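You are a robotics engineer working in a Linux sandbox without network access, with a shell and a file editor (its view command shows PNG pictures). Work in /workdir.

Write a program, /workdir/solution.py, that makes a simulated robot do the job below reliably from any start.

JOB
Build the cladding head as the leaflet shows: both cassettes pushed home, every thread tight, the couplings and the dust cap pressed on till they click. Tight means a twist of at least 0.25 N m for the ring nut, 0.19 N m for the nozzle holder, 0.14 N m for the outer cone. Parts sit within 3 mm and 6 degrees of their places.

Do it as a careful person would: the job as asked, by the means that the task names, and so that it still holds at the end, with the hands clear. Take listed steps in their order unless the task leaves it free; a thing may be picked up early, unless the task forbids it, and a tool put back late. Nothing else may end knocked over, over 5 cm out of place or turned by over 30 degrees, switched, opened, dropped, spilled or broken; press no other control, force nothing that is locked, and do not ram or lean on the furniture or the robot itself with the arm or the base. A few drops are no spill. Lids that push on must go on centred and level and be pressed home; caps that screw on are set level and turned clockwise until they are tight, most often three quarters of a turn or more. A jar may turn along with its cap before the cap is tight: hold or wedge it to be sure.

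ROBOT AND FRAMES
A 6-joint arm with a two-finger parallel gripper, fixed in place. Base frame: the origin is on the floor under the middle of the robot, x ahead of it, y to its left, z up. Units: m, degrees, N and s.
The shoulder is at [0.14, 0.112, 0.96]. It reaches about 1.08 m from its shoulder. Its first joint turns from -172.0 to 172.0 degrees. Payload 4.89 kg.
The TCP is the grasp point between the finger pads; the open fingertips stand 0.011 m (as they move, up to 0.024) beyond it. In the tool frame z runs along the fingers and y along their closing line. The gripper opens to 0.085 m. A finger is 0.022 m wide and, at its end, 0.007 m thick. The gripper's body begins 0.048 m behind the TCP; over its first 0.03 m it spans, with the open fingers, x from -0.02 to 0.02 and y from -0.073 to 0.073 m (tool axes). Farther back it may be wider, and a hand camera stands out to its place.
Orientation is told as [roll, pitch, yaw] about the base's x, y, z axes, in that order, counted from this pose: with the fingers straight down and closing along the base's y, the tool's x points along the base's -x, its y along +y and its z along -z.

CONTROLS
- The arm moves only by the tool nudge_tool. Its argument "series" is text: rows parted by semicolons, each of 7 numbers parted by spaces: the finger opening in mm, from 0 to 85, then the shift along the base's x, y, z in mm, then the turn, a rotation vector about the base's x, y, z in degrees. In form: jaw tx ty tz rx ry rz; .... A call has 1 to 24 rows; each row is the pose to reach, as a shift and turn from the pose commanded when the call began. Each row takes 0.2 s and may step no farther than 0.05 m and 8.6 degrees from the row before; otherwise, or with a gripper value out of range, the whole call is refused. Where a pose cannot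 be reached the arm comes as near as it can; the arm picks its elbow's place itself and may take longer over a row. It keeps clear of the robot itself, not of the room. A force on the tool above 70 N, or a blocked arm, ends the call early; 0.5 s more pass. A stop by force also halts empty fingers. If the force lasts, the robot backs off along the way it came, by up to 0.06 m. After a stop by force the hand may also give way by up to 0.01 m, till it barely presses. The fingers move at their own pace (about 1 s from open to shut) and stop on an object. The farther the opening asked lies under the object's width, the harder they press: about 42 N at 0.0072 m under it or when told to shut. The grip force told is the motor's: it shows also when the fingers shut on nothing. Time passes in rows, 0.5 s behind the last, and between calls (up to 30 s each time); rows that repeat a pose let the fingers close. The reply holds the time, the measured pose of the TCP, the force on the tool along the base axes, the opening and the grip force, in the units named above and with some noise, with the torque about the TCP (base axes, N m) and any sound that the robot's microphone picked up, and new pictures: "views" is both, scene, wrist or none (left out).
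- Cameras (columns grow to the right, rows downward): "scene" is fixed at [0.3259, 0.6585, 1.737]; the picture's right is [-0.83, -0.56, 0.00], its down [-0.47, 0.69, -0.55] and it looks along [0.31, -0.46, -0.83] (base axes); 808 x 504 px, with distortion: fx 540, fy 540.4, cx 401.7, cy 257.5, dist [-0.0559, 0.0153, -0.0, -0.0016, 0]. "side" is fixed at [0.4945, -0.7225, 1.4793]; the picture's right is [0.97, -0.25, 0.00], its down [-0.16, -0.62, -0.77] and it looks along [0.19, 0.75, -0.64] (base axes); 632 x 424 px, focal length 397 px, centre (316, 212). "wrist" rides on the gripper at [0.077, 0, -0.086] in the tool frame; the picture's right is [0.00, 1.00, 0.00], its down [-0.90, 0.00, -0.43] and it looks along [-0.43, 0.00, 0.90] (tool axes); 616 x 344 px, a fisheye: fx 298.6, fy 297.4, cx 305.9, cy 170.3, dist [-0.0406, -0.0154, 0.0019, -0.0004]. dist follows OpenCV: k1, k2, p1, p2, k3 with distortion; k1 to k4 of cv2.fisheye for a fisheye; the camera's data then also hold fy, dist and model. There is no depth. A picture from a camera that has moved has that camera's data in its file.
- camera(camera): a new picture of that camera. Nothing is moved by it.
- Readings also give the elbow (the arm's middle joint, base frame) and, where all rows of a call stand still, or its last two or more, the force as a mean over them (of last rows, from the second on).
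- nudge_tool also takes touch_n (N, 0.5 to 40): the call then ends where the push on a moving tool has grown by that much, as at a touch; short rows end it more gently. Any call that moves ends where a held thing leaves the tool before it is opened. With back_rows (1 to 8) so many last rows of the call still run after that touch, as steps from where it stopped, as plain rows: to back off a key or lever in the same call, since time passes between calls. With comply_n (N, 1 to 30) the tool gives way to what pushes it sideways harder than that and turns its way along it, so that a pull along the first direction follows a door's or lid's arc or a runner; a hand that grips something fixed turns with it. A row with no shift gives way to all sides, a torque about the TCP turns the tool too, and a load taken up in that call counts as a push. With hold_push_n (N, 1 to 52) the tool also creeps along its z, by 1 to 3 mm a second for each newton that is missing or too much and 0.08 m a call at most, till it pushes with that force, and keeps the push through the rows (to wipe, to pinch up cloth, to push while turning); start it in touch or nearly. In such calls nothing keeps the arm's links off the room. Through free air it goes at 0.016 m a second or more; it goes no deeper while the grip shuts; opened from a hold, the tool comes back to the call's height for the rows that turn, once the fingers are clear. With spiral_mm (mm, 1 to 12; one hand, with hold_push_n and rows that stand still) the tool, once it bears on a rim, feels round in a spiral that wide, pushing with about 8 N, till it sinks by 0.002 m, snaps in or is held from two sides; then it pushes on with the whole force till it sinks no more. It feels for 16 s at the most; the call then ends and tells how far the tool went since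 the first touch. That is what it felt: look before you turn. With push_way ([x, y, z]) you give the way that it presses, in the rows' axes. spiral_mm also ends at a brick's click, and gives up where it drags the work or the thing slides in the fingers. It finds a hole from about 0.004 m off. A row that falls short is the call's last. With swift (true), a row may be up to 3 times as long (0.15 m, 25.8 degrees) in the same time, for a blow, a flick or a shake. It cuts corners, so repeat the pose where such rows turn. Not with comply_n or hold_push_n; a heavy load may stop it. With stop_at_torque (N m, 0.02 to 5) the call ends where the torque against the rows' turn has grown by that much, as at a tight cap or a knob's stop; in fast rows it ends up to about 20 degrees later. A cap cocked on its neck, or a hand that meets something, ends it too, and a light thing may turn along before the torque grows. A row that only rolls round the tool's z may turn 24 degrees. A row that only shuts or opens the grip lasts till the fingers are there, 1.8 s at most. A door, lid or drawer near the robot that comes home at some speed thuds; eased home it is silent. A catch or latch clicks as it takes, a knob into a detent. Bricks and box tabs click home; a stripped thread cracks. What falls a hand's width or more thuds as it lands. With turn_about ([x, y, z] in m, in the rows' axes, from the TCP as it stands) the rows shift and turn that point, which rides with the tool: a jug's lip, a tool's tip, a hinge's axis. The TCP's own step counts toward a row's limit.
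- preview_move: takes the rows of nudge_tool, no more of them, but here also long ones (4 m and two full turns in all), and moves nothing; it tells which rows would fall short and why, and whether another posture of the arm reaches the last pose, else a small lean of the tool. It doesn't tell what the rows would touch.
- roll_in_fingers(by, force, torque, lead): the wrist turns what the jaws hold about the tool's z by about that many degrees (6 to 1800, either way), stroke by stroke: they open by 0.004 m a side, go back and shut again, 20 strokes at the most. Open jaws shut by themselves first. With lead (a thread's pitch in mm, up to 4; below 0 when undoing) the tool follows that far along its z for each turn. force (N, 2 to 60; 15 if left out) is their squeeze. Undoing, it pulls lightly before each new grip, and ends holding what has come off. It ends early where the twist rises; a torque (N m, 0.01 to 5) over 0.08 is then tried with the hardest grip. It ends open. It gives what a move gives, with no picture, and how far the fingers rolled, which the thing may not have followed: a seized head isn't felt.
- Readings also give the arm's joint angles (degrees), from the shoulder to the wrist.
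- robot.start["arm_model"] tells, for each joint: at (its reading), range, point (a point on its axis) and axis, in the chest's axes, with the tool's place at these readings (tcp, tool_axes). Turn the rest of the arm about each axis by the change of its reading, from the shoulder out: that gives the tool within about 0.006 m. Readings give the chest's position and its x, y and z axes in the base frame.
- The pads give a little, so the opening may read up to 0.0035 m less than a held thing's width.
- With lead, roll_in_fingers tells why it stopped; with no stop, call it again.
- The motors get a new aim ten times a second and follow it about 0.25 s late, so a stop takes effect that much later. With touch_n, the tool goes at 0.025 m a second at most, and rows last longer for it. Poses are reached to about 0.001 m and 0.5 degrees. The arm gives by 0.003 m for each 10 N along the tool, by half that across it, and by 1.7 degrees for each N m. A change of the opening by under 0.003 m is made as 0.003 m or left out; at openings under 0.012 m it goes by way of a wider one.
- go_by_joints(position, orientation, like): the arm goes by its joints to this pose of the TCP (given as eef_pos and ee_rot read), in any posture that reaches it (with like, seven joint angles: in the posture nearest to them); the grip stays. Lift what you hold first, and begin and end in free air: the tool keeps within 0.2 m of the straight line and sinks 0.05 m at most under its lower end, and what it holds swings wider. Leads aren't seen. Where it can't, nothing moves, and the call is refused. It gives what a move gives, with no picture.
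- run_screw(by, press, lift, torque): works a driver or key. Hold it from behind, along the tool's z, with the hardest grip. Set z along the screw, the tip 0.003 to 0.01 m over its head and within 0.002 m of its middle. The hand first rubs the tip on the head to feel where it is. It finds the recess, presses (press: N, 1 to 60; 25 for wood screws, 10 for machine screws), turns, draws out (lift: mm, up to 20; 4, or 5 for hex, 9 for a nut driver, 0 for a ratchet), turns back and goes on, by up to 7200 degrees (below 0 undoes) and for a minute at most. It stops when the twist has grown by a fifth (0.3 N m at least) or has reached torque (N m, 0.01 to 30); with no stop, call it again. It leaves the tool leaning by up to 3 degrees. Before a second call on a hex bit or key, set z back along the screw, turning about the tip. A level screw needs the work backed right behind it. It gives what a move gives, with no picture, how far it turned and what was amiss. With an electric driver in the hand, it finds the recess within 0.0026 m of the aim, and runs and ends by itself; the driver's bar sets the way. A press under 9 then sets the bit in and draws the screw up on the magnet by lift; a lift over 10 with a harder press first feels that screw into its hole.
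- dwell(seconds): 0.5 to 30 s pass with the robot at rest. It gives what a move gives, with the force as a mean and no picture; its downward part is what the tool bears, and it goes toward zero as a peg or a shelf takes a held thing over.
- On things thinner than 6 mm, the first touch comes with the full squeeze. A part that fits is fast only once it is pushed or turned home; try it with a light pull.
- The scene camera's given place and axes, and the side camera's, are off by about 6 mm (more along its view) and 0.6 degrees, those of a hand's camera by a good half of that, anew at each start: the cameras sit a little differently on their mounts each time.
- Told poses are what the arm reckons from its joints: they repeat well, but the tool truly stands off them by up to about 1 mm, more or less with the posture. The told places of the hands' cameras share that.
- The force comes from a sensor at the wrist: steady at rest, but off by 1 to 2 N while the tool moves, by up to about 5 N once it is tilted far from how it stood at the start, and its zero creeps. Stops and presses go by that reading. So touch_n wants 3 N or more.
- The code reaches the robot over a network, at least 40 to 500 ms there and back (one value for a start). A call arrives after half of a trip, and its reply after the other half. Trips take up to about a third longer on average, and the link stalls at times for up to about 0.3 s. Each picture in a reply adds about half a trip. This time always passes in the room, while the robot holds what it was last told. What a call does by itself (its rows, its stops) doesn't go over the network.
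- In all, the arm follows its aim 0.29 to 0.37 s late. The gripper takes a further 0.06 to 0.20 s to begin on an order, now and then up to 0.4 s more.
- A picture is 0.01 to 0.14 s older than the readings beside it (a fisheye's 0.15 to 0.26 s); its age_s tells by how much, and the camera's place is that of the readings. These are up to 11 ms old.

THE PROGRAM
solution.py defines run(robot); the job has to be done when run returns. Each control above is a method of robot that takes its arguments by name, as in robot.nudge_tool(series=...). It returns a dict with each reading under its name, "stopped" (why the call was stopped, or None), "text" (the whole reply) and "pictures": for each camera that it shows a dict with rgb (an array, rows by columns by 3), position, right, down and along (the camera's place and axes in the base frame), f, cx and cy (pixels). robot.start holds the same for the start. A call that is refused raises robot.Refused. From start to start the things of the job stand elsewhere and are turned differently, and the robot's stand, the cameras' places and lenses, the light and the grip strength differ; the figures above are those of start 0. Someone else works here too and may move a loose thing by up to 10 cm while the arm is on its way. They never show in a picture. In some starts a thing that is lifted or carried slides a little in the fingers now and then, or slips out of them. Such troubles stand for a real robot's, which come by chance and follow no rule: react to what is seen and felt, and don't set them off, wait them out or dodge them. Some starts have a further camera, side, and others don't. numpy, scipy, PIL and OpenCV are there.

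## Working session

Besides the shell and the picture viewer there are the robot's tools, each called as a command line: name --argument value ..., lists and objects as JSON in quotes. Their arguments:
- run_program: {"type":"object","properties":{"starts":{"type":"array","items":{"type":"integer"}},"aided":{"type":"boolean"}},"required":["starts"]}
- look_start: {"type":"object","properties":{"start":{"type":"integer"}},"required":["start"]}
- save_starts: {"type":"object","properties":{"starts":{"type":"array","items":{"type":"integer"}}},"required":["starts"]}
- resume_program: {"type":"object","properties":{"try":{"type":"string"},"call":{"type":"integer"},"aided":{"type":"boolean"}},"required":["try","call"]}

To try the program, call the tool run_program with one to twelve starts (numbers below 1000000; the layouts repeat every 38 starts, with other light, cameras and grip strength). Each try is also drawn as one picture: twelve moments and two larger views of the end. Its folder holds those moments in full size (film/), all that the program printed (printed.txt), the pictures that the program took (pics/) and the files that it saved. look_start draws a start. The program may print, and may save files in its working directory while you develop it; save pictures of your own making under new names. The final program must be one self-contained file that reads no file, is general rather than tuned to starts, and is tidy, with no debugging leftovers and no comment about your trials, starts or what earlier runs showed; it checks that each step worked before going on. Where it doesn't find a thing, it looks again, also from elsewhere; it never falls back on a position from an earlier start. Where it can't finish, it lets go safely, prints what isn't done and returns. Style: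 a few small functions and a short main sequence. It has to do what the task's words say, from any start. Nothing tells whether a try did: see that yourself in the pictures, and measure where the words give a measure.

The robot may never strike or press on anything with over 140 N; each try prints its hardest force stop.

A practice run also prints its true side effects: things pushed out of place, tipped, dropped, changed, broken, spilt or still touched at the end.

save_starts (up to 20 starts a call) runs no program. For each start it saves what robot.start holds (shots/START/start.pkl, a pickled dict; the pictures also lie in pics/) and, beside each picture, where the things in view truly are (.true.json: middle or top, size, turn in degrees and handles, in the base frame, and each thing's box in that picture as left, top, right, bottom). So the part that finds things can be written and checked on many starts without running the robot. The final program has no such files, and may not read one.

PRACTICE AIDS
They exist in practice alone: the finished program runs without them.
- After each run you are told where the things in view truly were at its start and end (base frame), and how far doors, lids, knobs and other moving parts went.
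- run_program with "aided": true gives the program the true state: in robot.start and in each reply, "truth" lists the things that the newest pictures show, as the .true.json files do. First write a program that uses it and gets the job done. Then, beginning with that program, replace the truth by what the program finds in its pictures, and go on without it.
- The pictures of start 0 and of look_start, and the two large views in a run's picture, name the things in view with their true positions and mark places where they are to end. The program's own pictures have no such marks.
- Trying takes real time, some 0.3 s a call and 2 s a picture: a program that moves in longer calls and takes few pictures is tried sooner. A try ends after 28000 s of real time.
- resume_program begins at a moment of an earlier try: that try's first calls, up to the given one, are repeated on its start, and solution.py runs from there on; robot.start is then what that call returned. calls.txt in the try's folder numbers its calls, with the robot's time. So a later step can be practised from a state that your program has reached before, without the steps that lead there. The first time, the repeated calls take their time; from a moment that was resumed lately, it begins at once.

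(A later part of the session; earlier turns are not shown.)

```bash
cd /workdir; cat dev/m00_head.py dev/m10_arm.py dev/m20_mesh.py
```

```text
"""Builds the cladding head in the order of its leaflet.

Lengths are in millimetres, angles in degrees, poses are 4x4 matrices in the base frame.
"""
import itertools
import re
from collections import namedtuple
from contextlib import suppress

import cv2
import numpy as np
from numpy.linalg import inv, norm
from scipy.ndimage import gaussian_filter1d
from scipy.optimize import linear_sum_assignment
from scipy.spatial import cKDTree
from scipy.spatial.transform import Rotation

X, Y, Z = np.eye(3)


class Trouble(Exception):
    """A step did not work out."""


# ---------------------------------------------------------------- geometry

def unit(v):
    v = np.asarray(v, float)
    return v / (norm(v, axis=-1, keepdims=True) + 1e-12)


def pose(place=(0, 0, 0), axes=np.eye(3)):
    T = np.eye(4)
    T[:3, :3], T[:3, 3] = axes, place
    return T


def shift(x=0., y=0., z=0.):
    return pose((x, y, z))


def turn(vector):
    return pose(axes=Rotation.from_rotvec(np.asarray(vector, float), degrees=True).as_matrix())


def turn_of(T):
    return Rotation.from_matrix(T[:3, :3]).as_rotvec(degrees=True)


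def carry(T, points):
    return np.asarray(points) @ T[:3, :3].T + T[:3, 3]


def nudged(T, step):
    """T after a small shift and turn, both in its own axes."""
    return T @ pose(step[:3]) @ turn(step[3:6])


def between(A, B, share):
    """The pose at this share of the straight way from A to B."""
    T = turn(share * turn_of(B @ inv(A))) @ A
    T[:3, 3] = A[:3, 3] + share * (B[:3, 3] - A[:3, 3])
    return T


def angle_between(a, b):
    return np.degrees(np.arccos(np.clip(unit(a) @ unit(b), -1, 1)))


def heading_of(v):
    return np.degrees(np.arctan2(v[1], v[0]))


def wrapped(angle, period=360):
    return (angle + period / 2) % period - period / 2


DOWN = turn(180 * Y)


def tool_at(place, heading, lean=0.):
    """Tool pose with the fingers down, then leaning towards the heading, the camera behind them."""
    return pose(place) @ turn(heading * Z) @ turn(-lean * Y) @ DOWN


# ---------------------------------------------------------------- kinematics

SHOULDER = np.array([60., 0, 960])
UPPER_ARM, FOREARM, SIDESTEP, WRIST_LINK, HAND_LINK = 425., 392., 134., 100., 242.
JOINT_RANGE = np.array([[-165, 165], [-90, 107], [14, 158], [-60, 267], [22, 158], [-171, 171]])


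def arm_frames(q):
    """The tool's pose and the arm's corner points at the six joint angles."""
    out, side = turn(q[0] * Z)[:3, :2].T

    def ray(angle):
        return out * np.sin(np.radians(angle)) + Z * np.cos(np.radians(angle))

    pitch = q[1] + q[2] - q[3]
    elbow = SHOULDER + UPPER_ARM * ray(q[1])
    fore = elbow + FOREARM * ray(q[1] + q[2])
    wrist = fore + SIDESTEP * side
    knuckle = wrist + WRIST_LINK * ray(pitch + 90)
    T = turn(q[0] * Z) @ turn(pitch * Y) @ turn((90 - q[4]) * X) @ DOWN @ turn(q[5] * Z)
    T[:3, 3] = knuckle + HAND_LINK * T[:3, 2]
    return T, np.array([elbow, fore, wrist, knuckle])


def joints_for(T, spare=0.):
    """Joint angles for a tool pose, elbow up; None if it is out of reach or near a joint's end."""
    x_axis, z_axis = T[:3, 0], T[:3, 2]
    knuckle = T[:3, 3] - HAND_LINK * z_axis - SHOULDER
    span = np.hypot(*knuckle[:2])
    if span < 2 * SIDESTEP:
        return None
    base = np.arctan2(knuckle[1], knuckle[0]) - np.arcsin(SIDESTEP / span)
    out, side = np.array([np.cos(base), np.sin(base), 0]), np.array([-np.sin(base), np.cos(base), 0])
    link = unit(np.cross(z_axis, side))
    wrist = knuckle - WRIST_LINK * link
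    r, z = wrist @ out, wrist[2]
    bend = (r * r + z * z - UPPER_ARM ** 2 - FOREARM ** 2) / (2 * UPPER_ARM * FOREARM)
    if abs(bend) >= 1:
        return None
    elbow = np.arccos(bend)
    upper = np.arctan2(r, z) - np.arctan2(FOREARM * np.sin(elbow), UPPER_ARM + FOREARM * bend)
    pitch = np.arctan2(-link[2], link @ out)
    roll = np.arctan2(x_axis @ np.cross(link, z_axis), -x_axis @ link)
    q = np.degrees([base, upper, elbow, upper + elbow - pitch, np.arccos(z_axis @ side), roll])
    inside = (q > JOINT_RANGE[:, 0] + spare) & (q < JOINT_RANGE[:, 1] - spare)
    return q if inside.all() else None


# ---------------------------------------------------------------- moving the arm

class Arm:
    """Sends rows to the robot and keeps its last readings."""

    def __init__(self, robot):
        self.robot, self.jaw, self.clicked = robot, 85., False
        self.note(robot.start, moved_itself=True)

    def note(self, reply, moved_itself=False):
        axes = Rotation.from_euler("xyz", reply["ee_rot"], degrees=True).as_matrix()
        self.reply = reply
        self.pose = pose(1000 * np.array(reply["eef_pos"]), axes) @ DOWN
        self.joints = np.delete(reply["joint angles"], 2)
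        self.force = np.array(reply["wrist_force"])
        self.gap = 1000 * reply["finger_gap"]
        self.clicked |= bool(re.search("heard:.*(snap|click)", reply.get("text", "")))
        if moved_itself:
            self.aim = self.pose
        return reply

    def follow(self, poses, jaw=None, views="none", **options):
        """Runs through the poses; True unless something stopped the arm on the way."""
        self.jaw = self.jaw if jaw is None else float(np.clip(jaw, 0, 85))
        poses = list(poses)
        while poses:
            steps = [np.r_[T[:3, 3] - self.aim[:3, 3], turn_of(T @ inv(self.aim))] for T in poses[:24]]
            count = 1
            while count < len(steps) and norm(steps[count][3:] - steps[count - 1][3:]) < 8.5:
                count += 1
            rows = "; ".join(" ".join(f"{v:.3f}" for v in (self.jaw, *step)) for step in steps[:count])
            self.aim, poses = poses[count - 1], poses[count:]
            reply = self.robot.nudge_tool(series=rows, views="none" if poses else views, **options)
            cut_short = bool(reply["stopped"]) or "out of reach" in reply["text"]
            at_rest = count > 2 and np.allclose(steps[count - 3], steps[count - 1])
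            self.note(reply, cut_short or at_rest or "hold_push_n" in options or "comply_n" in options)
            if cut_short:
                return False
        return True

    def line(self, goal, step=40., rest=0, **options):
        """Goes straight to the goal, by rows of at most this many millimetres."""
        far = max(norm(goal[:3, 3] - self.aim[:3, 3]) / step, norm(turn_of(goal @ inv(self.aim))) / 8)
        shares = np.linspace(0, 1, int(np.ceil(far)) + 1)[1:] if far else [1.]
        return self.follow([between(self.aim, goal, s) for s in shares] + [goal] * rest, **options)

    def sweep(self, stations, rest=0, **options):
        """Goes through the joint postures, evenly in the joints."""
        return self.follow(swept_poses(stations) + [arm_frames(stations[-1])[0]] * rest, **options)

    def set_jaw(self, jaw, rest=1, **options):
        return self.follow([self.aim] * rest, jaw, **options)

    def feel_for_hole(self, way, force):
        return self.follow([self.aim] * 4, hold_push_n=force, spiral_mm=3.5, push_way=list(way))

    def roll(self, **options):
        return self.note(self.robot.roll_in_fingers(**options), moved_itself=True)

    def holds(self):
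        """Whether something keeps the fingers from closing as far as they were told."""
        return self.gap > self.jaw + 2


def swept_poses(stations):
    """Tool poses along the joint postures, no farther apart than a row may be."""
    poses = []
    for a, b in zip(stations, stations[1:]):
        for count in itertools.count(max(1, int(np.abs(b - a).max() / 8))):
            leg = [arm_frames(a + s * (b - a))[0] for s in np.linspace(0, 1, count + 1)]
            if all(norm(B[:3, 3] - A[:3, 3]) < 44 and norm(turn_of(B @ inv(A))) < 7.6
                   for A, B in zip(leg, leg[1:])):
                break
        poses += leg[1:]
    return poses


# ---------------------------------------------------------------- meshes

def lathe(colour, *outline, at=np.eye(4), sides=36):
    """A turned piece from its (radius, height) outline, given from the bottom outwards and up."""
    r, z = np.array(outline, float).T
    around = np.exp(2j * np.pi * np.arange(sides) / sides) * (1 + 3.3 / sides ** 2)
    flat = r[:, None] * around
    return carry(at, np.stack([flat.real, flat.imag, z[:, None] + 0 * flat.real], -1)), colour


def prism(colour, corners, low, high, at=np.eye(4)):
    """An upright piece over a convex anticlockwise polygon."""
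    rim = np.array(corners, float)
    hub = 0 * rim + rim.mean(0)
    rings = [np.c_[ring, np.full(len(rim), z)] for ring, z in ((hub, low), (rim, low), (rim, high), (hub, high))]
    return carry(at, rings), colour


def block(colour, xs, ys, zs, at=np.eye(4)):
    (x0, x1), (y0, y1) = sorted(xs), sorted(ys)
    return prism(colour, [(x0, y0), (x1, y0), (x1, y1), (x0, y1)], *sorted(zs), at)


def disc(colour, radius, at, rise=0.05):
    """A round mark on a face, such as a hole."""
    return lathe(colour, (radius, 0), (radius, rise), (0, rise), at=at)


def ring(colour, bore, radius, height):
    return lathe(colour, (bore, 0), (radius, 0), (radius, height), (bore, height), (bore, 0))


class Shape:
    """Flat faces with colours, points along their edges, and points all over them."""

    def __init__(self, *pieces, spacing=1.5):
        faces, colours, edges = [], [], []
        for grid, colour in pieces:
            beside = np.roll(grid, -1, 1)
            quads = np.stack([grid[:-1], beside[:-1], beside[1:], grid[1:]], 2)
            normals = face_normals(quads)
            rims = np.stack([grid[:-1], beside[:-1], normals, np.roll(normals, 1, 0)], 2)
            seams = np.stack([grid[:-1], grid[1:], normals, np.roll(normals, 1, 1)], 2)
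            edges += [rims[0 if np.allclose(grid[0], grid[-1]) else 1:].reshape(-1, 4, 3), seams.reshape(-1, 4, 3)]
            faces.append(quads.reshape(-1, 4, 3))
            colours += [colour] * len(faces[-1])
        self.faces, self.colours = np.concatenate(faces), np.array(colours)
        self.normals = face_normals(self.faces)
        self.sample_edges(np.concatenate(edges), spacing)
        self.skin = skin_points(self.faces, 2 * spacing)
        corners = self.faces.reshape(-1, 3)
        self.centre = (corners.min(0) + corners.max(0)) / 2
        self.radius = norm(corners - self.centre, axis=1).max()

    def sample_edges(self, edges, spacing):
        length = norm(edges[:, 1] - edges[:, 0], axis=1)
        fold = (edges[:, 2] * edges[:, 3]).sum(1)
        counts = np.where((length > 0.3) & (fold < 0.9999), np.ceil(length / spacing), 0).astype(int)
        which = np.repeat(np.arange(len(edges)), counts)
        share = (np.concatenate([np.arange(n) for n in counts]) + 0.5) / counts[which]
        along = (edges[:, 1] - edges[:, 0])[which]
        self.edge_points = edges[which, 0] + share[:, None] * along
        self.edge_steps = along / counts[which, None]
        self.edge_normals, self.edge_sharp = edges[which, 2:], fold[which] < 0.5

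    def fronts(self, eye):
        return ((eye - self.faces[:, 0]) * self.normals).sum(1) > 0

    def hides(self, eye, points):
        """Which of the points lie behind this shape, seen from the eye (all in its own frame)."""
        front = self.fronts(eye)
        quads, normals = self.faces[front] - eye, self.normals[front]
        rays = points - eye
        rays = (rays - 0.8 * unit(rays)).astype(np.float32)
        hit = rays @ normals.T.astype(np.float32) < (quads[:, 0] * normals).sum(1)
        for corner in range(4):
            hit &= rays @ np.cross(quads[:, corner - 1], quads[:, corner]).T.astype(np.float32) <= 0
        return hit.any(1)

    def outline(self, eye):
        """Numbers of the edge points that show from the eye."""
        facing = np.einsum("nk,njk->nj", unit(eye - self.edge_points), self.edge_normals)
        shown = np.flatnonzero((facing.prod(1) < 0) | (self.edge_sharp & (facing.min(1) > 0)))
        return shown[~self.hides(eye, self.edge_points[shown])]


def face_normals(quads):
    return unit(np.cross(quads[..., 2, :] - quads[..., 0, :], quads[..., 3, :] - quads[..., 1, :]))


def skin_points(faces, spacing):
    points = []
    for a, b, c, d in faces:
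        u, v = (np.linspace(0, 1, int(max(norm(p - q), norm(r - s)) / spacing) + 2)[:, None]
                for p, q, r, s in ((a, b, c, d), (a, d, b, c)))
        points.append(((a + u * (b - a)) * (1 - v[:, None]) + (d + u * (c - d)) * v[:, None]).reshape(-1, 3))
    points = np.concatenate(points)
    return points[np.unique(np.round(points / spacing * 1.3), axis=0, return_index=True)[1]]
```

```bash
cd /workdir; cat dev/m30_view.py dev/m40_parts.py
```

```text
# ---------------------------------------------------------------- pictures

NOMINAL_MOUNT = shift(77, 0, -86) @ turn(-25.5 * Y) @ turn(90 * Z)
WIDE_REACHES = (8, 6, 4, 3, 2, 1.5, 1, 1)


class View:
    """A picture of the hand's fisheye camera with the tool pose and the opening it was taken at."""

    def __init__(self, picture, tool, gap, mount):
        self.rgb = np.asarray(picture["rgb"], np.float32)
        self.focal = np.array([picture["f"], picture["fy"]])
        self.middle = np.array([picture["cx"], picture["cy"]])
        self.bend = np.r_[np.array(picture["dist"])[3::-1], 1]
        self.size = np.array(self.rgb.shape[1::-1])
        self.tool, self.hand = tool, (hand_shape(gap), tool)
        self.remount(mount)

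    def remount(self, mount):
        self.pose = self.tool @ mount
        self.eye = self.pose[:3, 3]

    def project(self, points):
        local = (np.asarray(points) - self.eye) @ self.pose[:3, :3]
        off = np.hypot(local[..., 0], local[..., 1]) + 1e-9
        angle = np.minimum(np.arctan2(off, local[..., 2]), 1.5)
        return self.middle + self.focal * local[..., :2] * (angle * np.polyval(self.bend, angle ** 2) / off)[..., None]

    def rays(self, pixels):
        flat = (np.asarray(pixels) - self.middle) / self.focal
        angle = off = norm(flat, axis=-1, keepdims=True) + 1e-9
        for _ in range(6):
            angle = off / np.polyval(self.bend, angle ** 2)
        return np.concatenate([flat / off * np.sin(angle), np.cos(angle)], -1) @ self.pose[:3, :3].T

    def on_level(self, pixels, height):
        rays = self.rays(pixels)
        return self.eye + rays * (height - self.eye[2]) / np.minimum(rays[..., 2:], -1e-3)

    def shows(self, pixels, border=4):
        inside = ((pixels > border) & (pixels < self.size - 1 - border)).all(-1)
        return inside & (norm(pixels - self.middle, axis=-1) < self.size[0] / 2 - 12 - border)


def sample(image, pixels, how=cv2.INTER_CUBIC):
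    return cv2.remap(image, pixels.astype(np.float32), None, how, borderMode=cv2.BORDER_REPLICATE)


def edge_terms(shape, T, view, reach, others=()):
    """Searches the picture across each visible edge of a shape at the pose T.

    Gives, for each edge point: its place, the pixels that it moves across the edge for each
    millimetre, the pixels from it to the edge in the picture, its length and that edge's strength.
    """
    shown = shape.outline(carry(inv(T), view.eye))
    points = carry(T, shape.edge_points[shown])
    keep = view.shows(view.project(points))
    for other, place in others:
        back = inv(place)
        keep[keep] = ~other.hides(carry(back, view.eye), carry(back, points[keep]))
    shown, points = shown[keep], points[keep]
    if not len(points):
        return np.zeros((0, 3)), np.zeros((0, 3)), *np.zeros((3, 0))
    pixels = view.project(points)
    slopes = np.stack([view.project(points + 0.05 * axis) - pixels for axis in (X, Y, Z)], -1) / 0.05
    along = np.einsum("njk,nk->nj", slopes, shape.edge_steps[shown] @ T[:3, :3].T)
    across = unit(along[:, ::-1] * (1, -1))
    offsets = np.arange(-np.ceil(2 * reach) - 2, np.ceil(2 * reach) + 2.1, 0.5)
    lines = pixels[:, None] + offsets[:, None] * across[:, None]
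    profile = sum(sample(view.rgb, lines + s * unit(along)[:, None]) for s in (-0.8, 0.8)) / 2
    strength = 2 * norm(gaussian_filter1d(profile, 1.2, axis=1, order=1), axis=-1)
    peak = (strength[:, 1:-1] >= strength[:, :-2]) & (strength[:, 1:-1] >= strength[:, 2:])
    best = 1 + np.argmax(peak * np.sqrt(strength[:, 1:-1]) * np.exp(-0.5 * (offsets[1:-1] / reach) ** 2), axis=1)
    before, top, after = (strength[np.arange(len(best)), best + k] for k in (-1, 0, 1))
    found = offsets[best] + 0.25 * np.clip((after - before) / (2 * top - before - after + 1e-6), -1, 1)
    return points, np.einsum("nj,njk->nk", across, slopes), found, norm(along, axis=1), top


def robust_step(rows, found, length, strength, reach, firmness, step):
    """The change of a step that best brings the edges to where they were found, ignoring strays."""
    trust, change = np.minimum(length, 4) / 4 * np.clip((strength - 3) / 20, 0, 1), 0 * step
    for width in (0.9, 0.63, 0.45):
        weighted = rows.T * trust / (1 + ((found - rows @ change) / (width * reach)) ** 2) ** 2
        change = np.linalg.solve(weighted @ rows + firmness, weighted @ found - firmness @ step)
    return change


def motion_rows(points, slopes, frame):
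    """How far edge points move in the picture for a shift and a turn in the frame's axes."""
    axes = frame[:3, :3]
    return np.c_[slopes @ axes, np.radians(np.cross(points - frame[:3, 3], slopes) @ axes)]


def fit(shape, T, views, slack, frame=None, others=(), reaches=(4, 3, 2, 1.5, 1, 1)):
    """Moves a pose till the shape's edges lie on those in the pictures.

    slack tells how far it is likely to be off along and about the axes of the frame.
    """
    frame = pose(carry(T, shape.centre)) if frame is None else frame
    firmness = np.diag(1 / np.maximum(slack, 1e-3) ** 2)
    inner, step = inv(frame) @ T, np.zeros(6)
    for reach in reaches:
        moved = nudged(frame, step)
        points, slopes, found, length, strength = map(np.concatenate, zip(
            *(edge_terms(shape, moved @ inner, view, reach, others) for view in views)))
        rows = motion_rows(points, slopes, pose(moved[:3, 3], frame[:3, :3]))
        step += robust_step(rows, found, length, strength, reach, firmness, step)
    return nudged(frame, step) @ inner


def edge_match(shape, T, view, others=()):
    """The share of a shape's visible edges that the picture bears out."""
    _, _, found, length, strength = edge_terms(shape, T, view, 1, others)
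    return (length * (abs(found) < 0.9) * (strength > 6)).sum() / (length.sum() + 10)


# ---------------------------------------------------------------- the parts

TABLE = 740.
STEEL, DARK, WHITE, YELLOW, ORANGE, RED, GREEN, BLUE, BROWN, BRASS, COPPER, GLASS, CLOTH = range(13)
PORTS = {RED: shift(20, 62, 66), BLUE: shift(-20, 62, 66), GREEN: shift(0, -62, 66)}
SLOTS = {YELLOW: 18.55, ORANGE: 42.55}
SOCKETS = [turn(a * Z) @ shift(51.5, 0, 27.5) @ turn(-15 * Y) for a in (45, -45, 135, -135)]


def body_shape(plate):
    face = shift(-38, 0, 0) @ turn(-90 * Y)
    return Shape(block(DARK, (-38, 38), (-82, 82), (10, 66)),
                 lathe(STEEL, (12, 66), (12, 108), (0, 108)),
                 block(STEEL, (-8.5, 8.5), (-8.5, 8.5), (108, 128)),
                 lathe(STEEL, (7.8, 128), (7.8, 168), (0, 168)),
                 *(lathe(colour, (11.55, 0), (11.55, .1), (4.75, .1), (4.75, 0), at=T) for colour, T in PORTS.items()),
                 *(block(DARK, (z + .25, z + 12.65), (-20.4, 20.4), (0, .05), face) for z in SLOTS.values()),
                 *[block(STEEL, (-52, 52), (-104, 104), (0, 10))] * plate, spacing=1.5 + plate)


def cassette_shape(colour):
    return Shape(prism(colour, [(0, -20), (56, -20), (58.2, -17.8), (58.2, 17.8), (56, 20), (0, 20)], .5, 12.4),
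                 block(colour, (-4.4, 0), (-24.7, 24.7), (0, 15)), block(colour, (-27, -4.4), (-6.9, 6.9), (1, 15)),
                 disc(GLASS, 15.7, shift(38.2, 0, 12.4)))


def coupling_shape(colour):
    return Shape(lathe(STEEL, (0, 0), (3.2, 0), (4, .8), (4, 14)),
                 lathe(colour, (4, 14), (7, 14), (7.9, 14.9), (7.9, 33.1), (7, 34), (4.5, 34)),
                 lathe(STEEL, (4.5, 34), (4.5, 40.2), (3.7, 41), (0, 41)))


def carrier_shape():
    arm = [(19, -11), (50, -11)] + [(56 + 12.6 * np.cos(a), 12.6 * np.sin(a)) for a in np.linspace(-1.8, 1.8, 17)]
    return Shape(lathe(STEEL, (0, 0), (22.1, 0), (22.1, 24.4), (0, 24.4)),
                 block(CLOTH, (-8.7, 8.7), (-8.7, 8.7), (24.4, 24.45)),
                 *(prism(STEEL, arm + [(50, 11), (19, 11)], 0, 10, turn(a * Z)) for a in (45, -45, 135, -135)),
                 *(lathe(STEEL, (9, -18), (9, 0), (4.4, 0), (4.4, -14), (0, -14), at=T, sides=24) for T in SOCKETS))


BODY, BODY_AND_PLATE = body_shape(0), body_shape(1)
RACK_HOLES = [(x, y, 20) for x in (-23, 23) for y in (-69, -23, 23, 69)]
RACK_SHAPE = Shape(block(DARK, (-46, 46), (-92, 92), (0, 20)), *(disc(DARK, 5.6, pose(p)) for p in RACK_HOLES), spacing=2.5)
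LEAFLET = Shape(prism(WHITE, [(0, 0), (150, 0), (150, 260)], -212, 212, turn(90 * X)), spacing=4)
JET_SHAPE = Shape(lathe(COPPER, (0, 0), (3.2, 0), (3.8, .6), (3.8, 15), (7.1, 16.7), (7.1, 28.8), (3.1, 28.8), (3.1, 40.5),
                        (1.7, 47.5), (0, 47.5)))
INNER_SHAPE = Shape(lathe(BRASS, (0, 0), (4, 0), (4, 6), (7.5, 8), (8, 10.4), (8, 15.5), (2, 36.5), (0, 36.5)))
HOLDER_SHAPE = Shape(lathe(BRASS, (0, 0), (17, 0), (17, 20), (10, 20), (10, 28), (5.6, 28), (5.6, 18), (0, 18)))
OUTER_SHAPE = Shape(lathe(COPPER, (0, 10), (10.3, 10), (10.3, 0), (15, 0), (15, 10.5), (8, 29.6), (5.6, 29.6), (5.6, 36.8),
                          (3.9, 36.8), (3.9, 30), (0, 30)))
CAP_SHAPE = Shape(lathe(RED, (0, 0), (9.1, 0), (9.9, .9), (9.9, 13.1), (9.1, 14), (0, 14)))


def patch_points(xs, zs):
    return np.array([(x, 0, z) for x in np.linspace(*xs, 9 if xs[0] < xs[1] else 1) for z in np.arange(zs[0], zs[1] + .1, .5)])


class Kind:
    """A sort of part: its shape, where the pads may take it, and how it may rest on the table.

    The pads close along its y on a band between two heights, and keep above its floor. It looks the
    same after a turn by its period (0: any). Its tilts are those at which it comes to rest, the
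    handiest one first. It can be fitted by a hand at one of its leans.
    """

    def __init__(self, name, colour, shape, width, band, floor=1.5, period=0, tilts=(0,), leans=range(0, 71, 5),
                 span=(0, 0)):
        self.name, self.colour, self.shape = name, colour, shape
        self.floor, self.period, self.tilts, self.leans = floor, period, tilts, leans
        self.grips = [(twist, width, patch_points(span, band), [(-X, 7.2)] * (period == 360))
                      for twist in ((0, 45) if period == 90 else (0,))]
        self.rests = [self.grounded(turn(tilt * Y)) for tilt in tilts]

    def spare_grips(self, standing):
        """Grips that are good enough to move it: a cassette by its sides, a lying part by its ends."""
        if self.period == 360:
            return [(0, 40, patch_points((8, 30), (2, 12)), [(X, 3)])]
        middle = self.shape.centre + np.array([(x, y, 0) for x in np.arange(-3, 3.1, .5) for y in (-2, 0, 2)])
        return [] if standing else [(twist, 2 * self.shape.centre[2], middle, []) for twist in (90, -90)]

    def middle(self, T):
        return carry(T, self.shape.centre)

    def lift(self, T):
        """How far above the table its lowest point is."""
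        return carry(T, self.shape.faces)[..., 2].min() - TABLE

    def grounded(self, T):
        return shift(z=-self.lift(T)) @ T

    def resting_tilt(self, T):
        return min(self.tilts, key=lambda tilt: abs(tilt - angle_between(T[:3, 2], Z)))

    def settled(self, T):
        """The resting pose that it falls into when it is let go at T."""
        tilt = self.resting_tilt(T)
        rest = turn(heading_of(T[:3, 2] if tilt % 180 else np.cross(T[:3, 1], Z)) * Z) @ turn(tilt * Y)
        return self.grounded(pose(self.middle(T) - self.middle(rest)) @ rest)

    def righting_tilts(self, tilt):
        """Tilts at which to let go of it so that it comes to rest at the next handier tilt."""
        handier = max((other for other in self.tilts if self.tilts[0] <= other < tilt), default=None)
        return () if handier is None else (55, 65) if tilt - handier == 180 else (handier, handier + 12)


def ring_kind(name, colour, bore, radius, height, **more):
    return Kind(name, colour, Shape(ring(colour, bore, radius, height)), 2 * radius, (1, height - .5), **more)


RACK = Kind("rack", DARK, RACK_SHAPE, 92, (2, 19), period=180)
LENS, WINDOW = (Kind(name, colour, cassette_shape(colour), 13.8, (2, 14), period=360, tilts=(0, 180), span=(-26, -7))
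                for name, colour in (("lens cassette", YELLOW), ("window cassette", ORANGE)))
COUPLINGS = [Kind(name + " coupling", colour, coupling_shape(colour), 15.8, (15, 33), 11, tilts=(90, 0, 180))
             for name, colour in (("red", RED), ("blue", BLUE), ("green", GREEN))]
INSULATOR = ring_kind("insulator ring", WHITE, 12.5, 26, 10)
JACKET = ring_kind("cooling jacket", BLUE, 12.5, 28, 22)
SPACER = ring_kind("spacer ring", DARK, 12.5, 23, 10)
CARRIER = Kind("jet carrier", STEEL, carrier_shape(), 44.2, (11, 24), 11.5, period=90)
DIFFUSER = ring_kind("gas diffuser", BROWN, 8.6, 18, 10)
NUT = ring_kind("ring nut", STEEL, 8.7, 21, 14, leans=(0,))
HOLDER = Kind("nozzle holder", BRASS, HOLDER_SHAPE, 34, (2, 19), 3, tilts=(0, 90, 180), leans=(0,))
INNER = Kind("inner cone", BRASS, INNER_SHAPE, 16, (9, 15.5), 7.5, tilts=(0, 106))
OUTER = Kind("outer cone", COPPER, OUTER_SHAPE, 30, (1, 10.5), tilts=(0, 110), leans=(0,))
JET = Kind("powder jet", COPPER, JET_SHAPE, 14.2, (17.5, 28.5), 16.5, tilts=(90, 0))
CAP = Kind("dust cap", RED, CAP_SHAPE, 19.8, (2, 13), -1, tilts=(0, 90, 180))
```

```bash
cd /workdir; cat dev/m50_plan.py dev/m60_find.py dev/m65_table.py
```

```text
# ---------------------------------------------------------------- keeping clear

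HOVER = 50.
FROM_ABOVE = np.outer((0, 5, 22, HOVER), Z)


def fingertip(gap):
    """How far the fingertips stand beyond the TCP."""
    return np.sqrt(57.2 ** 2 - (gap / 2 - 6) ** 2) - 32.8


def hand_boxes(gap):
    """Low and high corners of the boxes that hold the hand's half at positive y."""
    t, h = fingertip(gap), gap / 2
    return np.array([[(-11, h, t - 38), (11, h + 7.5, t)], [(-9, h, t - 38), (9, h + 14, t - 8)],
                     [(-15, h, t - 60), (15, h + 19, t - 33)], [(-12, h, t - 75), (12, h + 37, t - 38)],
                     [(-20, 0, -95), (20, max(62, h + 33), -48)], [(0, 0, -125), (88, 13, -82)],
                     [(60, 0, -125), (98, 13, -98)], [(-57, 0, -120), (0, 13, -78)]])


def hand_shape(gap):
    """The hand as its own camera sees it."""
    boxes, t, h = hand_boxes(gap), fingertip(gap), gap / 2
    half = [block(DARK, *box.T) for box in boxes[[0, 1, 3]]]
    half.append(prism(DARK, [(6, -83), (19, -83), (h + 13, t - 36), (h, t - 36)], -20, 20, pose(axes=np.c_[Y, Z, X])))
    return Shape(*half, *((carry(turn(180 * Z), grid), colour) for grid, colour in half), spacing=30)


def hand_distance(local, boxes, far):
    """The least distance of points, given in the tool's frame, from the hand."""
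    x, y, z = local.T[0], abs(local.T[1]), local.T[2]
    low, high = boxes[:, 0].min(0) - far, boxes[:, 1].max(0) + far
    near = (z < high[2]) & (y < high[1]) & (x > low[0]) & (x < high[0]) & (z > -290)
    x, y, z, boxes = x[near], y[near], z[near], boxes.astype(np.float32)
    squares = sum(np.maximum(np.maximum(boxes[:, 0, k, None] - v, v - boxes[:, 1, k, None]), 0) ** 2
                  for k, v in enumerate((x, y, z)))
    barrel = np.maximum(np.hypot(x, y) - 40, 0) ** 2 + np.maximum(z + 80, 0) ** 2
    return float(np.sqrt(min(squares.min(initial=far ** 2), barrel.min(initial=far ** 2))))


class Room:
    """Points on all the things that the arm has to keep clear of."""

    def __init__(self, points):
        self.points, self.tree = points.T.astype(np.float32, order="C"), cKDTree(points)

    def clearance(self, T, boxes, far=40.):
        """The least distance of the hand's boxes and the wrist from those points."""
        q = joints_for(T, -8)
        if q is None:
            return -1.
        joints = arm_frames(q)[1][1:]
        links = np.minimum(self.tree.query(joints, distance_upper_bound=75 + far)[0], joints[:, 2] - TABLE) - 72
        back = inv(T).astype(np.float32)
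        return min(hand_distance((back[:3, :3] @ self.points + back[:3, 3:]).T, boxes, far), links.min())

    def in_sight(self, eye, place):
        """Whether nothing stands between an eye and a place."""
        return self.tree.query(np.linspace(place + 22 * unit(eye - place), eye, 30))[0].min() > 6


def heights(T, boxes):
    """How high each of the hand's boxes stands above the table."""
    up = T[2, :3] * (1, 0, 1) - (0, abs(T[2, 1]), 0)
    return T[2, 3] - TABLE + np.minimum(boxes[:, 0] * up, boxes[:, 1] * up).sum(1)


def raised(T, height):
    """The pose at this height or higher, drawn in towards the shoulder as far as the reach asks."""
    T = shift(z=max(0, TABLE + height - T[2, 3])) @ T
    inward = unit((SHOULDER - T[:3, 3]) * (1, 1, 0))
    for distance in (0, 15, 30, 50, 80, 120, -50, -100):
        q = joints_for(pose(distance * inward) @ T)
        if q is not None:
            return q


def route(room, start, goal, boxes):
    """Joint postures for a way from the start to the goal, over everything that stands between."""
    ends = [joints_for(start, -8), joints_for(goal)]
    tight = min(20, *(room.clearance(T, boxes) - 2 for T in (start, goal)))
    choices = []
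    for height in (0, 130, 190, 250, 310, 380, 450):
        middle = [raised(T, height) for T in (start, goal)]
        if any(q is None for q in ends + middle):
            continue
        climbs = swept_poses([ends[0], middle[0]]) + swept_poses([middle[1], ends[1]])
        margin = min([room.clearance(T, boxes) - tight for T in climbs]
                     + [min(room.clearance(T, boxes) - 28, heights(T, boxes).min() - 70) for T in swept_poses(middle)])
        choices.append((margin, [ends[0], *middle, ends[1]]))
        if margin >= 0:
            break
    if not choices or max(margin for margin, _ in choices) < -15:
        raise Trouble("no free way for the arm")
    return max(choices, key=lambda choice: choice[0])[1]


# ---------------------------------------------------------------- choosing a grasp

Hold = namedtuple("Hold", "score tool width middle")
Grasp = namedtuple("Grasp", "score hold start goal opening")


def pad_hold(patch, width, axes, floors):
    """The pose of a tool with these axes that covers most of a patch with its pads, above all the floors.

    A floor is a plane (normal, offset). Also gives the share of the patch that is covered.
    """
    tip = fingertip(width - 3)
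    x, depth = (v.ravel() for v in np.meshgrid(np.arange(-10, 10.1, .5), np.arange(-3, 16.1, .5)))
    offsets = np.c_[x, 0 * x, tip - depth]
    spots = offsets[:, None] + (patch - patch.mean(0)) @ axes
    covered = (np.clip((10.5 - abs(spots[..., 0])) / 2, 0, 1) * np.clip((tip - spots[..., 2]) / 2, 0, 1)).mean(1)
    places = patch.mean(0) - offsets @ axes.T
    for normal, offset in floors:
        lowest = places @ normal + tip * axes[:, 2] @ normal - 11 * abs(axes[:, 0] @ normal)
        covered[lowest < offset] = -1
    best = np.argmax(covered - 0.004 * abs(x) - 0.002 * depth)
    return pose(places[best], axes), covered[best]


def table_floor(T, spare=1.5):
    return T[2, :3], TABLE + spare - T[2, 3]


def tilt_of(T):
    return wrapped(np.degrees(np.arctan2(-T[2, 0], T[2, 2])) - 90) + 90


def holds_on(kind, start, floor, leans, grips, put_tilt):
    """Ways to hold a part that rests at the start and is put down at a tilt; leans count from its own axis."""
    tilt, found = tilt_of(start), {}
    for (twist, width, patch, fences), lean in itertools.product(grips, leans):
        level_leans = np.array([lean - tilt, lean - put_tilt] if twist == 0 else [lean, lean])
        if abs(level_leans[0]) > 62:
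            continue
        axes, middle = turn(-tilt * Y * (twist != 0)) @ tool_at((0, 0, 0), twist, lean), patch.mean(0)
        shifts = [[], [table_floor(start, 5.5)]] + [[(side * Z, side * middle[2] - 1)] for side in (1, -1) if abs(tilt) > 45]
        for n, aside in enumerate(shifts):
            tool, covered = pad_hold(patch, width, axes[:3, :3], [table_floor(start), floor, *fences, *aside])
            length = covered * max(np.ptp(patch[:, 2]), 5)
            if length < 2.8 or hand_distance(carry(inv(tool), kind.shape.skin), hand_boxes(width + 7), 5) < 2:
                continue
            for flip in (0, 180):
                score = min(length, 10) / 8 - (level_leans ** 2).sum() / 4000 - (flip == 0) * abs(level_leans).max() / 200
                key = twist, width, lean, flip, *np.round(tool[:3, 3] / 2)
                found.setdefault(key, Hold(score - .4 * (n > 0), tool @ turn(flip * Z), width, middle))
    return list(found.values())


def comfort(room, poses, boxes):
    """Scores a row of tool poses: 0 with ample room and reach, less if tight, None if impossible."""
    low = heights(poses[0], boxes)
    if low[0] < 0.5 or low[1:].min() < 3:
        return None
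    postures = [joints_for(T, 2) for T in poses]
    if any(q is None for q in postures) or np.ptp(postures, axis=0).max() > 90:
        return None
    if room.clearance(poses[0], boxes, far=1) < 0.4:
        return None
    room_left = low[2:].min()
    for T in poses[1:]:
        room_left = min(room_left, room.clearance(T, boxes, far=8))
        if room_left < 1.2:
            return None
    q = np.array(postures)
    strain = max(0, 32 - q[:, 2].min()) / 18 + max(0, abs(q[:, 4] - 90).max() - 45) / 25 + (q[:, 5] ** 2).max() / 1e5
    return -(max(0, 7 - room_left) / 3.5) ** 2 - strain


def best_pose(room, poses, tool, opening, offsets):
    """The score and the pose of a part at which a tool, coming by these offsets, holds it best."""
    boxes = hand_boxes(opening)
    scores = [comfort(room, [pose(offset) @ T @ tool for offset in offsets], boxes) for T in poses]
    return max(((s, T) for s, T in zip(scores, poses) if s is not None), key=lambda c: c[0], default=(None, None))


def spun(kind, T):
    """The poses at which a part looks the same as at T."""
    return [T @ turn(spin * Z) for spin in np.arange(0, 360, kind.period or 15)]


def plan_grasp(room, kind, start, holds, goals, offsets):
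    """The best grasp that takes a part from its start and brings it to one of the goals by these offsets."""
    starts, best = spun(kind, start) if abs(start[2, 2]) > .9 else [start], None
    for hold, margin in sorted(itertools.product(holds, (14, 7)), key=lambda c: -c[0].score - c[1] / 10):
        score = hold.score - (14 - margin) / 10
        if best and score < best.score + 0.1:
            break
        taking, taken = best_pose(room, starts, hold.tool, hold.width + margin, FROM_ABOVE)
        if taking is not None and not (best and score + taking < best.score):
            putting, put = best_pose(room, goals, hold.tool, hold.width + 7, offsets)
            if putting is not None and not (best and score + taking + putting < best.score):
                best = Grasp(score + taking + putting, hold, taken, put, hold.width + margin)
    return best


def score_of(choice):
    return -np.inf if choice is None else choice.score


def plan_fitting(room, kind, start, goal, offsets):
    """A grasp that brings a part straight to its place; a small lying one may be let slide the last bit."""
    grasps = []
    for short in (0, 5.5) if kind in (INNER, JET) and start[2, 2] < .9 else (0,):
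        holds = holds_on(kind, start, (Z, kind.floor - short), kind.leans, kind.grips, 0)
        grasps.append(plan_grasp(room, kind, start, holds, spun(kind, goal @ shift(z=short)), offsets))
    return max(grasps, key=score_of)


def plan_staging(room, kind, start, spots):
    """A grasp that sets a part down on one of the spots, righted if it can be, and turned to be handy there."""
    def plan(put_tilt, leans, grips, headings):
        rest = kind.grounded(turn(put_tilt * Y))
        goals = [shift(*spot) @ turn((heading_of(spot - SHOULDER[:2]) + heading) * Z)
                 @ pose(-kind.middle(rest) * (1, 1, 0)) @ rest for spot in spots for heading in headings]
        holds = holds_on(kind, start, table_floor(rest), leans, grips, put_tilt)
        return plan_grasp(room, kind, start, holds, goals, FROM_ABOVE)

    tilt, all_round = kind.resting_tilt(start), range(0, 360, 30)
    for put_tilt in kind.righting_tilts(tilt):
        grasp = plan(put_tilt, range(tilt - 60, put_tilt + 76, 5), kind.grips, all_round)
        if score_of(grasp) > -1.6:
            return grasp._replace(score=grasp.score + .5)
    headings = (45, -45, 75, -75) if kind.period == 360 else (135, -135) if tilt % 180 else all_round
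    leans = range(-50 if tilt or kind.period == 360 else 0, tilt + 61, 5)
    return plan(tilt, leans, kind.grips + kind.spare_grips(tilt % 180 == 0), headings)


# ---------------------------------------------------------------- finding the body

def port_marks(view, colour):
    """Places, level with the body's top, of the spots of a port's colour on a dark ground."""
    rgb = cv2.GaussianBlur(view.rgb, (0, 0), 0.8) + 6
    channel = (RED, GREEN, BLUE).index(colour)
    rest = np.delete(rgb, channel, 2)
    vivid = (rgb[..., channel] > 1.55 * rest.min(2)) & (rgb[..., channel] > (1.6, 1.12, 1.35)[channel] * rest.max(2))
    _, _, stats, middles = cv2.connectedComponentsWithStats(vivid.astype(np.uint8))
    middles = middles[(stats[:, 4] > 8) & (stats[:, 4] < 4000)]
    return view.on_level(middles, TABLE + 66)


def find_body(view):
    """The body's pose, from its three coloured ports on its dark top; None if they don't show."""
    ports = np.array([T[:3, 3] for T in PORTS.values()])
    top = np.array([(x, y, 66) for x in (-28, -14, 14, 28) for y in range(-42, 43, 12)])
    found = []
    for marks in itertools.product(*(port_marks(view, colour) for colour in PORTS)):
        if norm(marks[0] - marks[1]) > 55 or norm(marks[0] - marks[2]) > 150:
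            continue
        marks = np.array(marks)
        a, b = ((p - p.mean(0)) @ (1, 1j, 0) for p in (ports, marks))
        T = pose(marks.mean(0)) @ turn(np.angle(b @ a.conj(), deg=True) * Z) @ pose(-ports.mean(0))
        misfit = norm(carry(T, ports) - marks, axis=1).max()
        shade = np.median(sample(view.rgb, view.project(carry(T, top))[None]).mean(-1))
        if misfit < 8 and shade < 0.65 * np.median(view.rgb) and norm(T[:2, 3]) < 1150:
            found.append((misfit, T))
    return min(found, key=lambda c: c[0], default=(0, None))[1]


def calibrate(body, views):
    """Fits the body's pose and the camera's place on the hand together, to views from several sides."""
    firmness = np.diag(1 / np.array([10, 10, .4, .03, .03, 3, 4, 4, 4, .5, .5, .5]) ** 2)
    step = np.zeros(12)
    for reach in (10, 8, 6, 4, 3, 2, 1.5, 1, 1, 0):
        place, mount, terms = nudged(body, step[:6]), nudged(NOMINAL_MOUNT, step[6:]), []
        for view in views:
            view.remount(mount)
            if reach:
                points, slopes, *rest = edge_terms(BODY_AND_PLATE if reach > 3 else BODY, place, view, reach, [view.hand])
                terms.append((np.c_[motion_rows(points, slopes, place), -motion_rows(points, slopes, view.pose)], *rest))
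        if reach:
            step += robust_step(*map(np.concatenate, zip(*terms)), reach, firmness, step)
    return place, mount


# ---------------------------------------------------------------- finding things on the table

# Log red/green, log blue/green, least and greatest log brightness, all against the table top.
LOOKS = {STEEL: (.11, -.09, -.6, .65), DARK: (.09, -.07, -1.9, -.6), WHITE: (.14, -.15, -.1, .7),
         YELLOW: (.35, -1, -1.1, .3), ORANGE: (.83, -.6, -1.1, .2), RED: (1.13, -.14, -1.2, .1),
         GREEN: (-.74, -.62, -1.2, .1), BLUE: (-.31, .46, -1.5, 0), BROWN: (.46, -.62, -1.3, -.45),
         BRASS: (.24, -.62, -1, .5), COPPER: (.47, -.34, -1, .5), CLOTH: (0, 0, -.6, .4)}
Sighting = namedtuple("Sighting", "score kind pose")
NOTHING = Sighting(0, None, None)
GRID_STEP = 2.5
JIGGLES = np.array(list(itertools.product((-3, 0, 3), (-3, 0, 3), (0,))))


def table_grid(T, depth, width):
    """Points on the table, so far to each side of a pose."""
    x, y = np.meshgrid(np.arange(-depth, depth, GRID_STEP), np.arange(-width, width, GRID_STEP))
    return carry(T, np.dstack([x, y, 0 * x])) * (1, 1, 0) + TABLE * Z


def table_colour(body, views):
    """The colour of the table top round the body."""
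    around = carry(body, [(x, y, 0) for x in range(-220, 0, 10) for y in range(-400, 400, 10)])
    return np.median(np.concatenate([sample(view.rgb, view.project(around)[None])[0, view.shows(view.project(around))]
                                     for view in views]), axis=0)


def tints(view, cloth):
    """For each colour, a picture that tells from 0 to 1 how well each pixel fits it."""
    def features(gain):
        red, green, blue = np.log(cv2.GaussianBlur(view.rgb, (0, 0), .6) / np.float32(cloth * gain) + .06).T
        return ((red - green) + 1j * (blue - green)).T, (red + green + blue).T / 3

    chroma, light = features(1)
    chroma, light = features(np.exp(np.median(np.r_[light[(abs(chroma) < .04) & (abs(light) < .5)], .06]) - .06))
    found = {}
    for colour, (red, blue, darkest, brightest) in LOOKS.items():
        hue = complex(red, blue)
        off = (chroma - hue) * np.exp(-1j * np.angle(hue))
        along = .09 if colour == DARK else max(.04, .36 * abs(hue))
        across = .09 if colour == DARK else .035 + .1 * abs(hue)
        shade = np.maximum(darkest - light, light - brightest).clip(0) / .2
        found[colour] = (np.clip(2 - np.hypot(off.real / along, off.imag / across), 0, 1) * (1 - shade).clip(0)).astype("f")
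    return found


def paint(shape, T, view, corner, size, zoom=1):
    """The colours (-1 for none) that a shape shows in a window of the picture."""
    eye = carry(inv(T), view.eye)
    front = np.flatnonzero(shape.fronts(eye))
    front = front[np.argsort(-norm(shape.faces[front].mean(1) - eye, axis=1))]
    corners, shares = shape.faces[front, :, None], np.arange(0, 1, .125 if shape.radius > 75 else 1)[:, None]
    rims = (corners + shares * (np.roll(corners, -1, 1) - corners)).reshape(len(front), 4 * len(shares), 3)
    rims = ((view.project(carry(T, rims)) - corner + .5) * zoom - .5) * 8
    image = np.full(np.flip(size) * zoom, -1, np.int8)
    for rim, colour in zip(rims.astype(np.int32), shape.colours[front].tolist()):
        cv2.fillPoly(image, [rim], colour, shift=3)
    return image


def uncovered(view, things):
    """1 for the pixels that show none of these things, else 0."""
    rows, columns = np.indices(view.rgb.shape[:2])
    free = view.shows(np.dstack([columns, rows]), 1)
    for shape, T in things:
        free &= paint(shape, T, view, (0, 0), view.size) < 0
    return cv2.erode(free.astype("f"), np.ones((5, 5)))


def look_up(image, view, points):
    pixels = view.project(points)
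    return sample(image, pixels.reshape(-1, pixels.shape[-2], 2), cv2.INTER_LINEAR).reshape(pixels.shape[:-1])


def colour_share(kind, T, view, others):
    """How well the picture has a part's colour where the part would show between the other things."""
    points = carry(T, kind.shape.skin[::1 + len(kind.shape.skin) // 300])
    points = points[view.shows(view.project(points))]
    for shape, place in [(kind.shape, T), *others]:
        points = points[~shape.hides(carry(inv(place), view.eye), carry(inv(place), points))]
    return look_up(view.tints[kind.colour], view, points[None]).sum() / (len(points) + 1) if len(points) else 0


def find_leaflet(body, views):
    """The pose of the leaflet that leans behind the body: table outside its rim, and none inside."""
    def rim(inset):
        flat = [(y, inset) for y in range(-200, 201, 20)] + [(s * (210 - inset), h) for s in (1, -1) for h in range(20, 160, 20)]
        return np.array([(h / 2 if h > 0 else h, y, max(0, .87 * h), 1) for y, h in flat])

    T, free = body @ shift(160), [uncovered(view, [view.hand, (BODY_AND_PLATE, body)]) for view in views]
    for step, counts in ((12, (11, 8, 6)), (5, (3, 3, 3)), (2, (3, 3, 3))):
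        trials = np.array([T @ shift(step * x, step * y) @ turn(step * a / 4 * Z)
                           for x, y, a in itertools.product(*(range(-n, n + 1) for n in counts))])
        inner, outer = (np.swapaxes(trials @ rim(s * (step + 1)).T, 1, 2)[..., :3] for s in (1, -1))
        contrast = sum((look_up(mask * (view.tints[CLOTH] - .5), view, outer)
                        - look_up(mask * (view.tints[CLOTH] - .5), view, inner)).sum(1) for view, mask in zip(views, free))
        T = trials[np.argmax(contrast)]
    return T


class Lookout:
    """Finds parts in a set of views, with what stands in front of the table masked out."""

    def __init__(self, views, screens, greys):
        self.views = views
        self.clear = [uncovered(view, [view.hand, *screens]) for view in views]
        self.clear_of_grey = [mask * uncovered(view, greys) for view, mask in zip(views, self.clear)]

    def masks(self, colour):
        return self.clear_of_grey if colour in (STEEL, DARK, WHITE) else self.clear

    def chart(self, colour, grid, pixels):
        """How well the colour fits at each point of a grid, in the views that show it best."""
        total, weights = 0, 1e-3
        for view, mask, spots in zip(self.views, self.masks(colour), pixels):
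            weight = sample(mask, spots, cv2.INTER_NEAREST) * (300 ** 2 / ((grid - view.eye.astype("f")) ** 2).sum(-1)) ** 2
            total, weights = total + weight * sample(view.tints[colour], spots, cv2.INTER_LINEAR), weights + weight
        return (total / weights).astype("f")

    def visible(self, kind, place, number):
        """The share of a part at this place that one of the views would show."""
        ball = place + min(kind.shape.radius, 40) * .7 * np.r_[np.eye(3), -np.eye(3)][None]
        return look_up(self.masks(kind.colour)[number], self.views[number], ball).mean()

    def best_views(self, kind, place):
        merits = [self.visible(kind, place, n) / norm(place - view.eye) ** 2 for n, view in enumerate(self.views)]
        return [n for n in np.argsort(merits)[::-1][:3] if merits[n] > .15 * max(merits)]

    def likeness(self, kind, T, numbers, slides=np.zeros((1, 3))):
        """Overlap, from 0 to 1, of a part's colours with those in the pictures, for each slide of its pose."""
        shared, union, centre = 0, .1, kind.middle(T)
        for n in numbers:
            view, mask = self.views[n], self.masks(kind.colour)[n]
            moves = view.project(centre + slides) - view.project(centre)
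            margin = int(abs(moves).max()) + 2
            outline = view.project(carry(T, kind.shape.faces[::3, 0]))
            corner = np.floor(outline.min(0)).astype(int) - 8
            size = np.ceil(outline.max(0)).astype(int) + 9 - corner
            colours = paint(kind.shape, T, view, corner, size, 3)
            layers = {c: cv2.resize((colours == c).astype("f"), tuple(size), interpolation=cv2.INTER_AREA)
                      for c in set(kind.shape.colours) - {GLASS, CLOTH}}
            whole = sum(layers.values())
            around = cv2.dilate(whole, np.ones((11, 11))) - cv2.dilate(whole, np.ones((3, 3)))
            around *= max(1, 2 * whole.sum() / (around.sum() + 1))
            window = np.dstack(np.meshgrid(*(np.arange(c - margin, c + s + margin) for c, s in zip(corner, size))))
            seen = sample(mask, window, cv2.INTER_NEAREST)

            def overlap(image, layer):
                sums = cv2.matchTemplate(image, layer, cv2.TM_CCORR) / (whole.sum() + 1)
                return sample(sums, (moves + margin)[None], cv2.INTER_LINEAR)[0]

            fits = {c: seen * sample(view.tints[c], window, cv2.INTER_NEAREST) for c in layers}
            shared = shared + sum(overlap(fits[c], layers[c]) for c in layers)
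            union = union + overlap(seen, whole) + overlap(fits[kind.colour], around)
        return shared / union

    def sighting(self, kind, place):
        """The resting pose near a place that fits the pictures best."""
        numbers, trials = self.best_views(kind, place), []
        across = np.linspace(-13.5, 13.5, 19) * max(1, kind.shape.radius / 40)
        slides = np.array(list(itertools.product(across, across, (0, 5, 10, 14, 20))))
        for rest in kind.rests if numbers else ():
            for heading in range(0, kind.period or (360 if abs(rest[2, 2]) < .9 else 1), 15):
                T = turn(heading * Z) @ rest
                T = pose((place - kind.middle(T)) * (1, 1, 0)) @ T
                scores = self.likeness(kind, T, numbers, slides) - .03 * (slides[:, 2] > 0) - .001 * slides[:, 2]
                trials.append(Sighting(scores.max(), kind, pose(slides[np.argmax(scores)]) @ T))
        return max(trials, key=lambda trial: trial.score, default=NOTHING)

    def level(self, grid):
        return grid.astype("f"), [view.project(grid).astype("f") for view in self.views]

    def table_top(self, grid):
        """1 for the points of a grid that lie on the table, else 0."""
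        cloth = self.chart(CLOTH, *self.level(grid)) > .5
        regions, sizes = cv2.connectedComponentsWithStats(cloth.astype(np.uint8))[1:3]
        rim = cv2.convexHull(cv2.findNonZero((regions == np.argmax(np.r_[0, sizes[1:, 4]])).astype(np.uint8)))
        return cv2.fillConvexPoly(np.zeros(cloth.shape, np.uint8), rim, 1)

    def sightings(self, kinds, grid):
        """What each kind of part looks like at the places on the table where its colour stands out."""
        levels = [self.level(grid + height * Z) for height in (9, 27)]
        on_table = cv2.dilate(self.table_top(grid), np.ones((15, 15)))
        for kind in dict.fromkeys(kinds):
            size = kind.shape.radius / GRID_STEP
            blobs = np.max([cv2.GaussianBlur(chart, (0, 0), .45 * size) - cv2.GaussianBlur(chart, (0, 0), 1.1 * size)
                            for chart in (self.chart(kind.colour, *level) for level in levels)], axis=0)
            peaks = (blobs == cv2.dilate(blobs, np.ones((5, 5)))) & (blobs * on_table > .008)
            for place in grid[peaks][np.argsort(-blobs[peaks])[:4 if kind.period == 360 else 12]]:
                yield self.sighting(kind, place + 14 * Z)

    def refined(self, kind, T):
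        """The pose fitted to the part's edges; flat on the table unless the pictures show otherwise."""
        views = [self.views[n] for n in self.best_views(kind, kind.middle(T))] or self.views
        lying = abs(T[2, 2]) < .9
        frame = pose(kind.middle(T), turn(heading_of(T[:3, 2]) * Z)[:3, :3])
        free = fit(kind.shape, T, views, np.array([2, 2, 3, .01, 8 * lying, 8]), frame, reaches=(3, 2, 2, 1.5, 1, 1))
        if len(views) > 1 and (kind.lift(free) > 3 or angle_between(free[:3, 2], Z) - angle_between(T[:3, 2], Z) > 7):
            return free
        return fit(kind.shape, kind.grounded(T), views, np.array([2, 2, 0, 0, 0, 8]), frame, reaches=(3, 2, 2, 1.5, 1, 1))

    def find(self, kinds, grid, least):
        """A pose, or None, for each of these kinds of part; no two of them at one place."""
        places = []
        for sighting in sorted((s for s in self.sightings(kinds, grid) if s.score > least), key=lambda s: -s.score):
            rivals = next((place for place in places if overlapping(place[0], sighting)), None)
            places.append([sighting]) if rivals is None else rivals.append(sighting)
        table = [[next((s for s in place if s.kind is kind), NOTHING) for place in places] + [NOTHING] * len(kinds) for kind in kinds]
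        chosen = linear_sum_assignment([[s.score for s in row] for row in table], maximize=True)[1]
        return [self.refined(row[n].kind, row[n].pose) if row[n].score else None for row, n in zip(table, chosen)]


def overlapping(a, b):
    """Whether two sightings can't both be right."""
    (middle_a, skin_a), (middle_b, skin_b) = (
        (s.kind.middle(s.pose)[:2], carry(s.pose, s.kind.shape.skin)[:, :2]) for s in (a, b))
    close = min(norm(middle_a - middle_b) - 9, norm(skin_a - middle_b, axis=1).min(), norm(skin_b - middle_a, axis=1).min()) < 3
    return close and (a.kind.colour == b.kind.colour or max(a.kind.shape.radius, b.kind.shape.radius) > 21)
```

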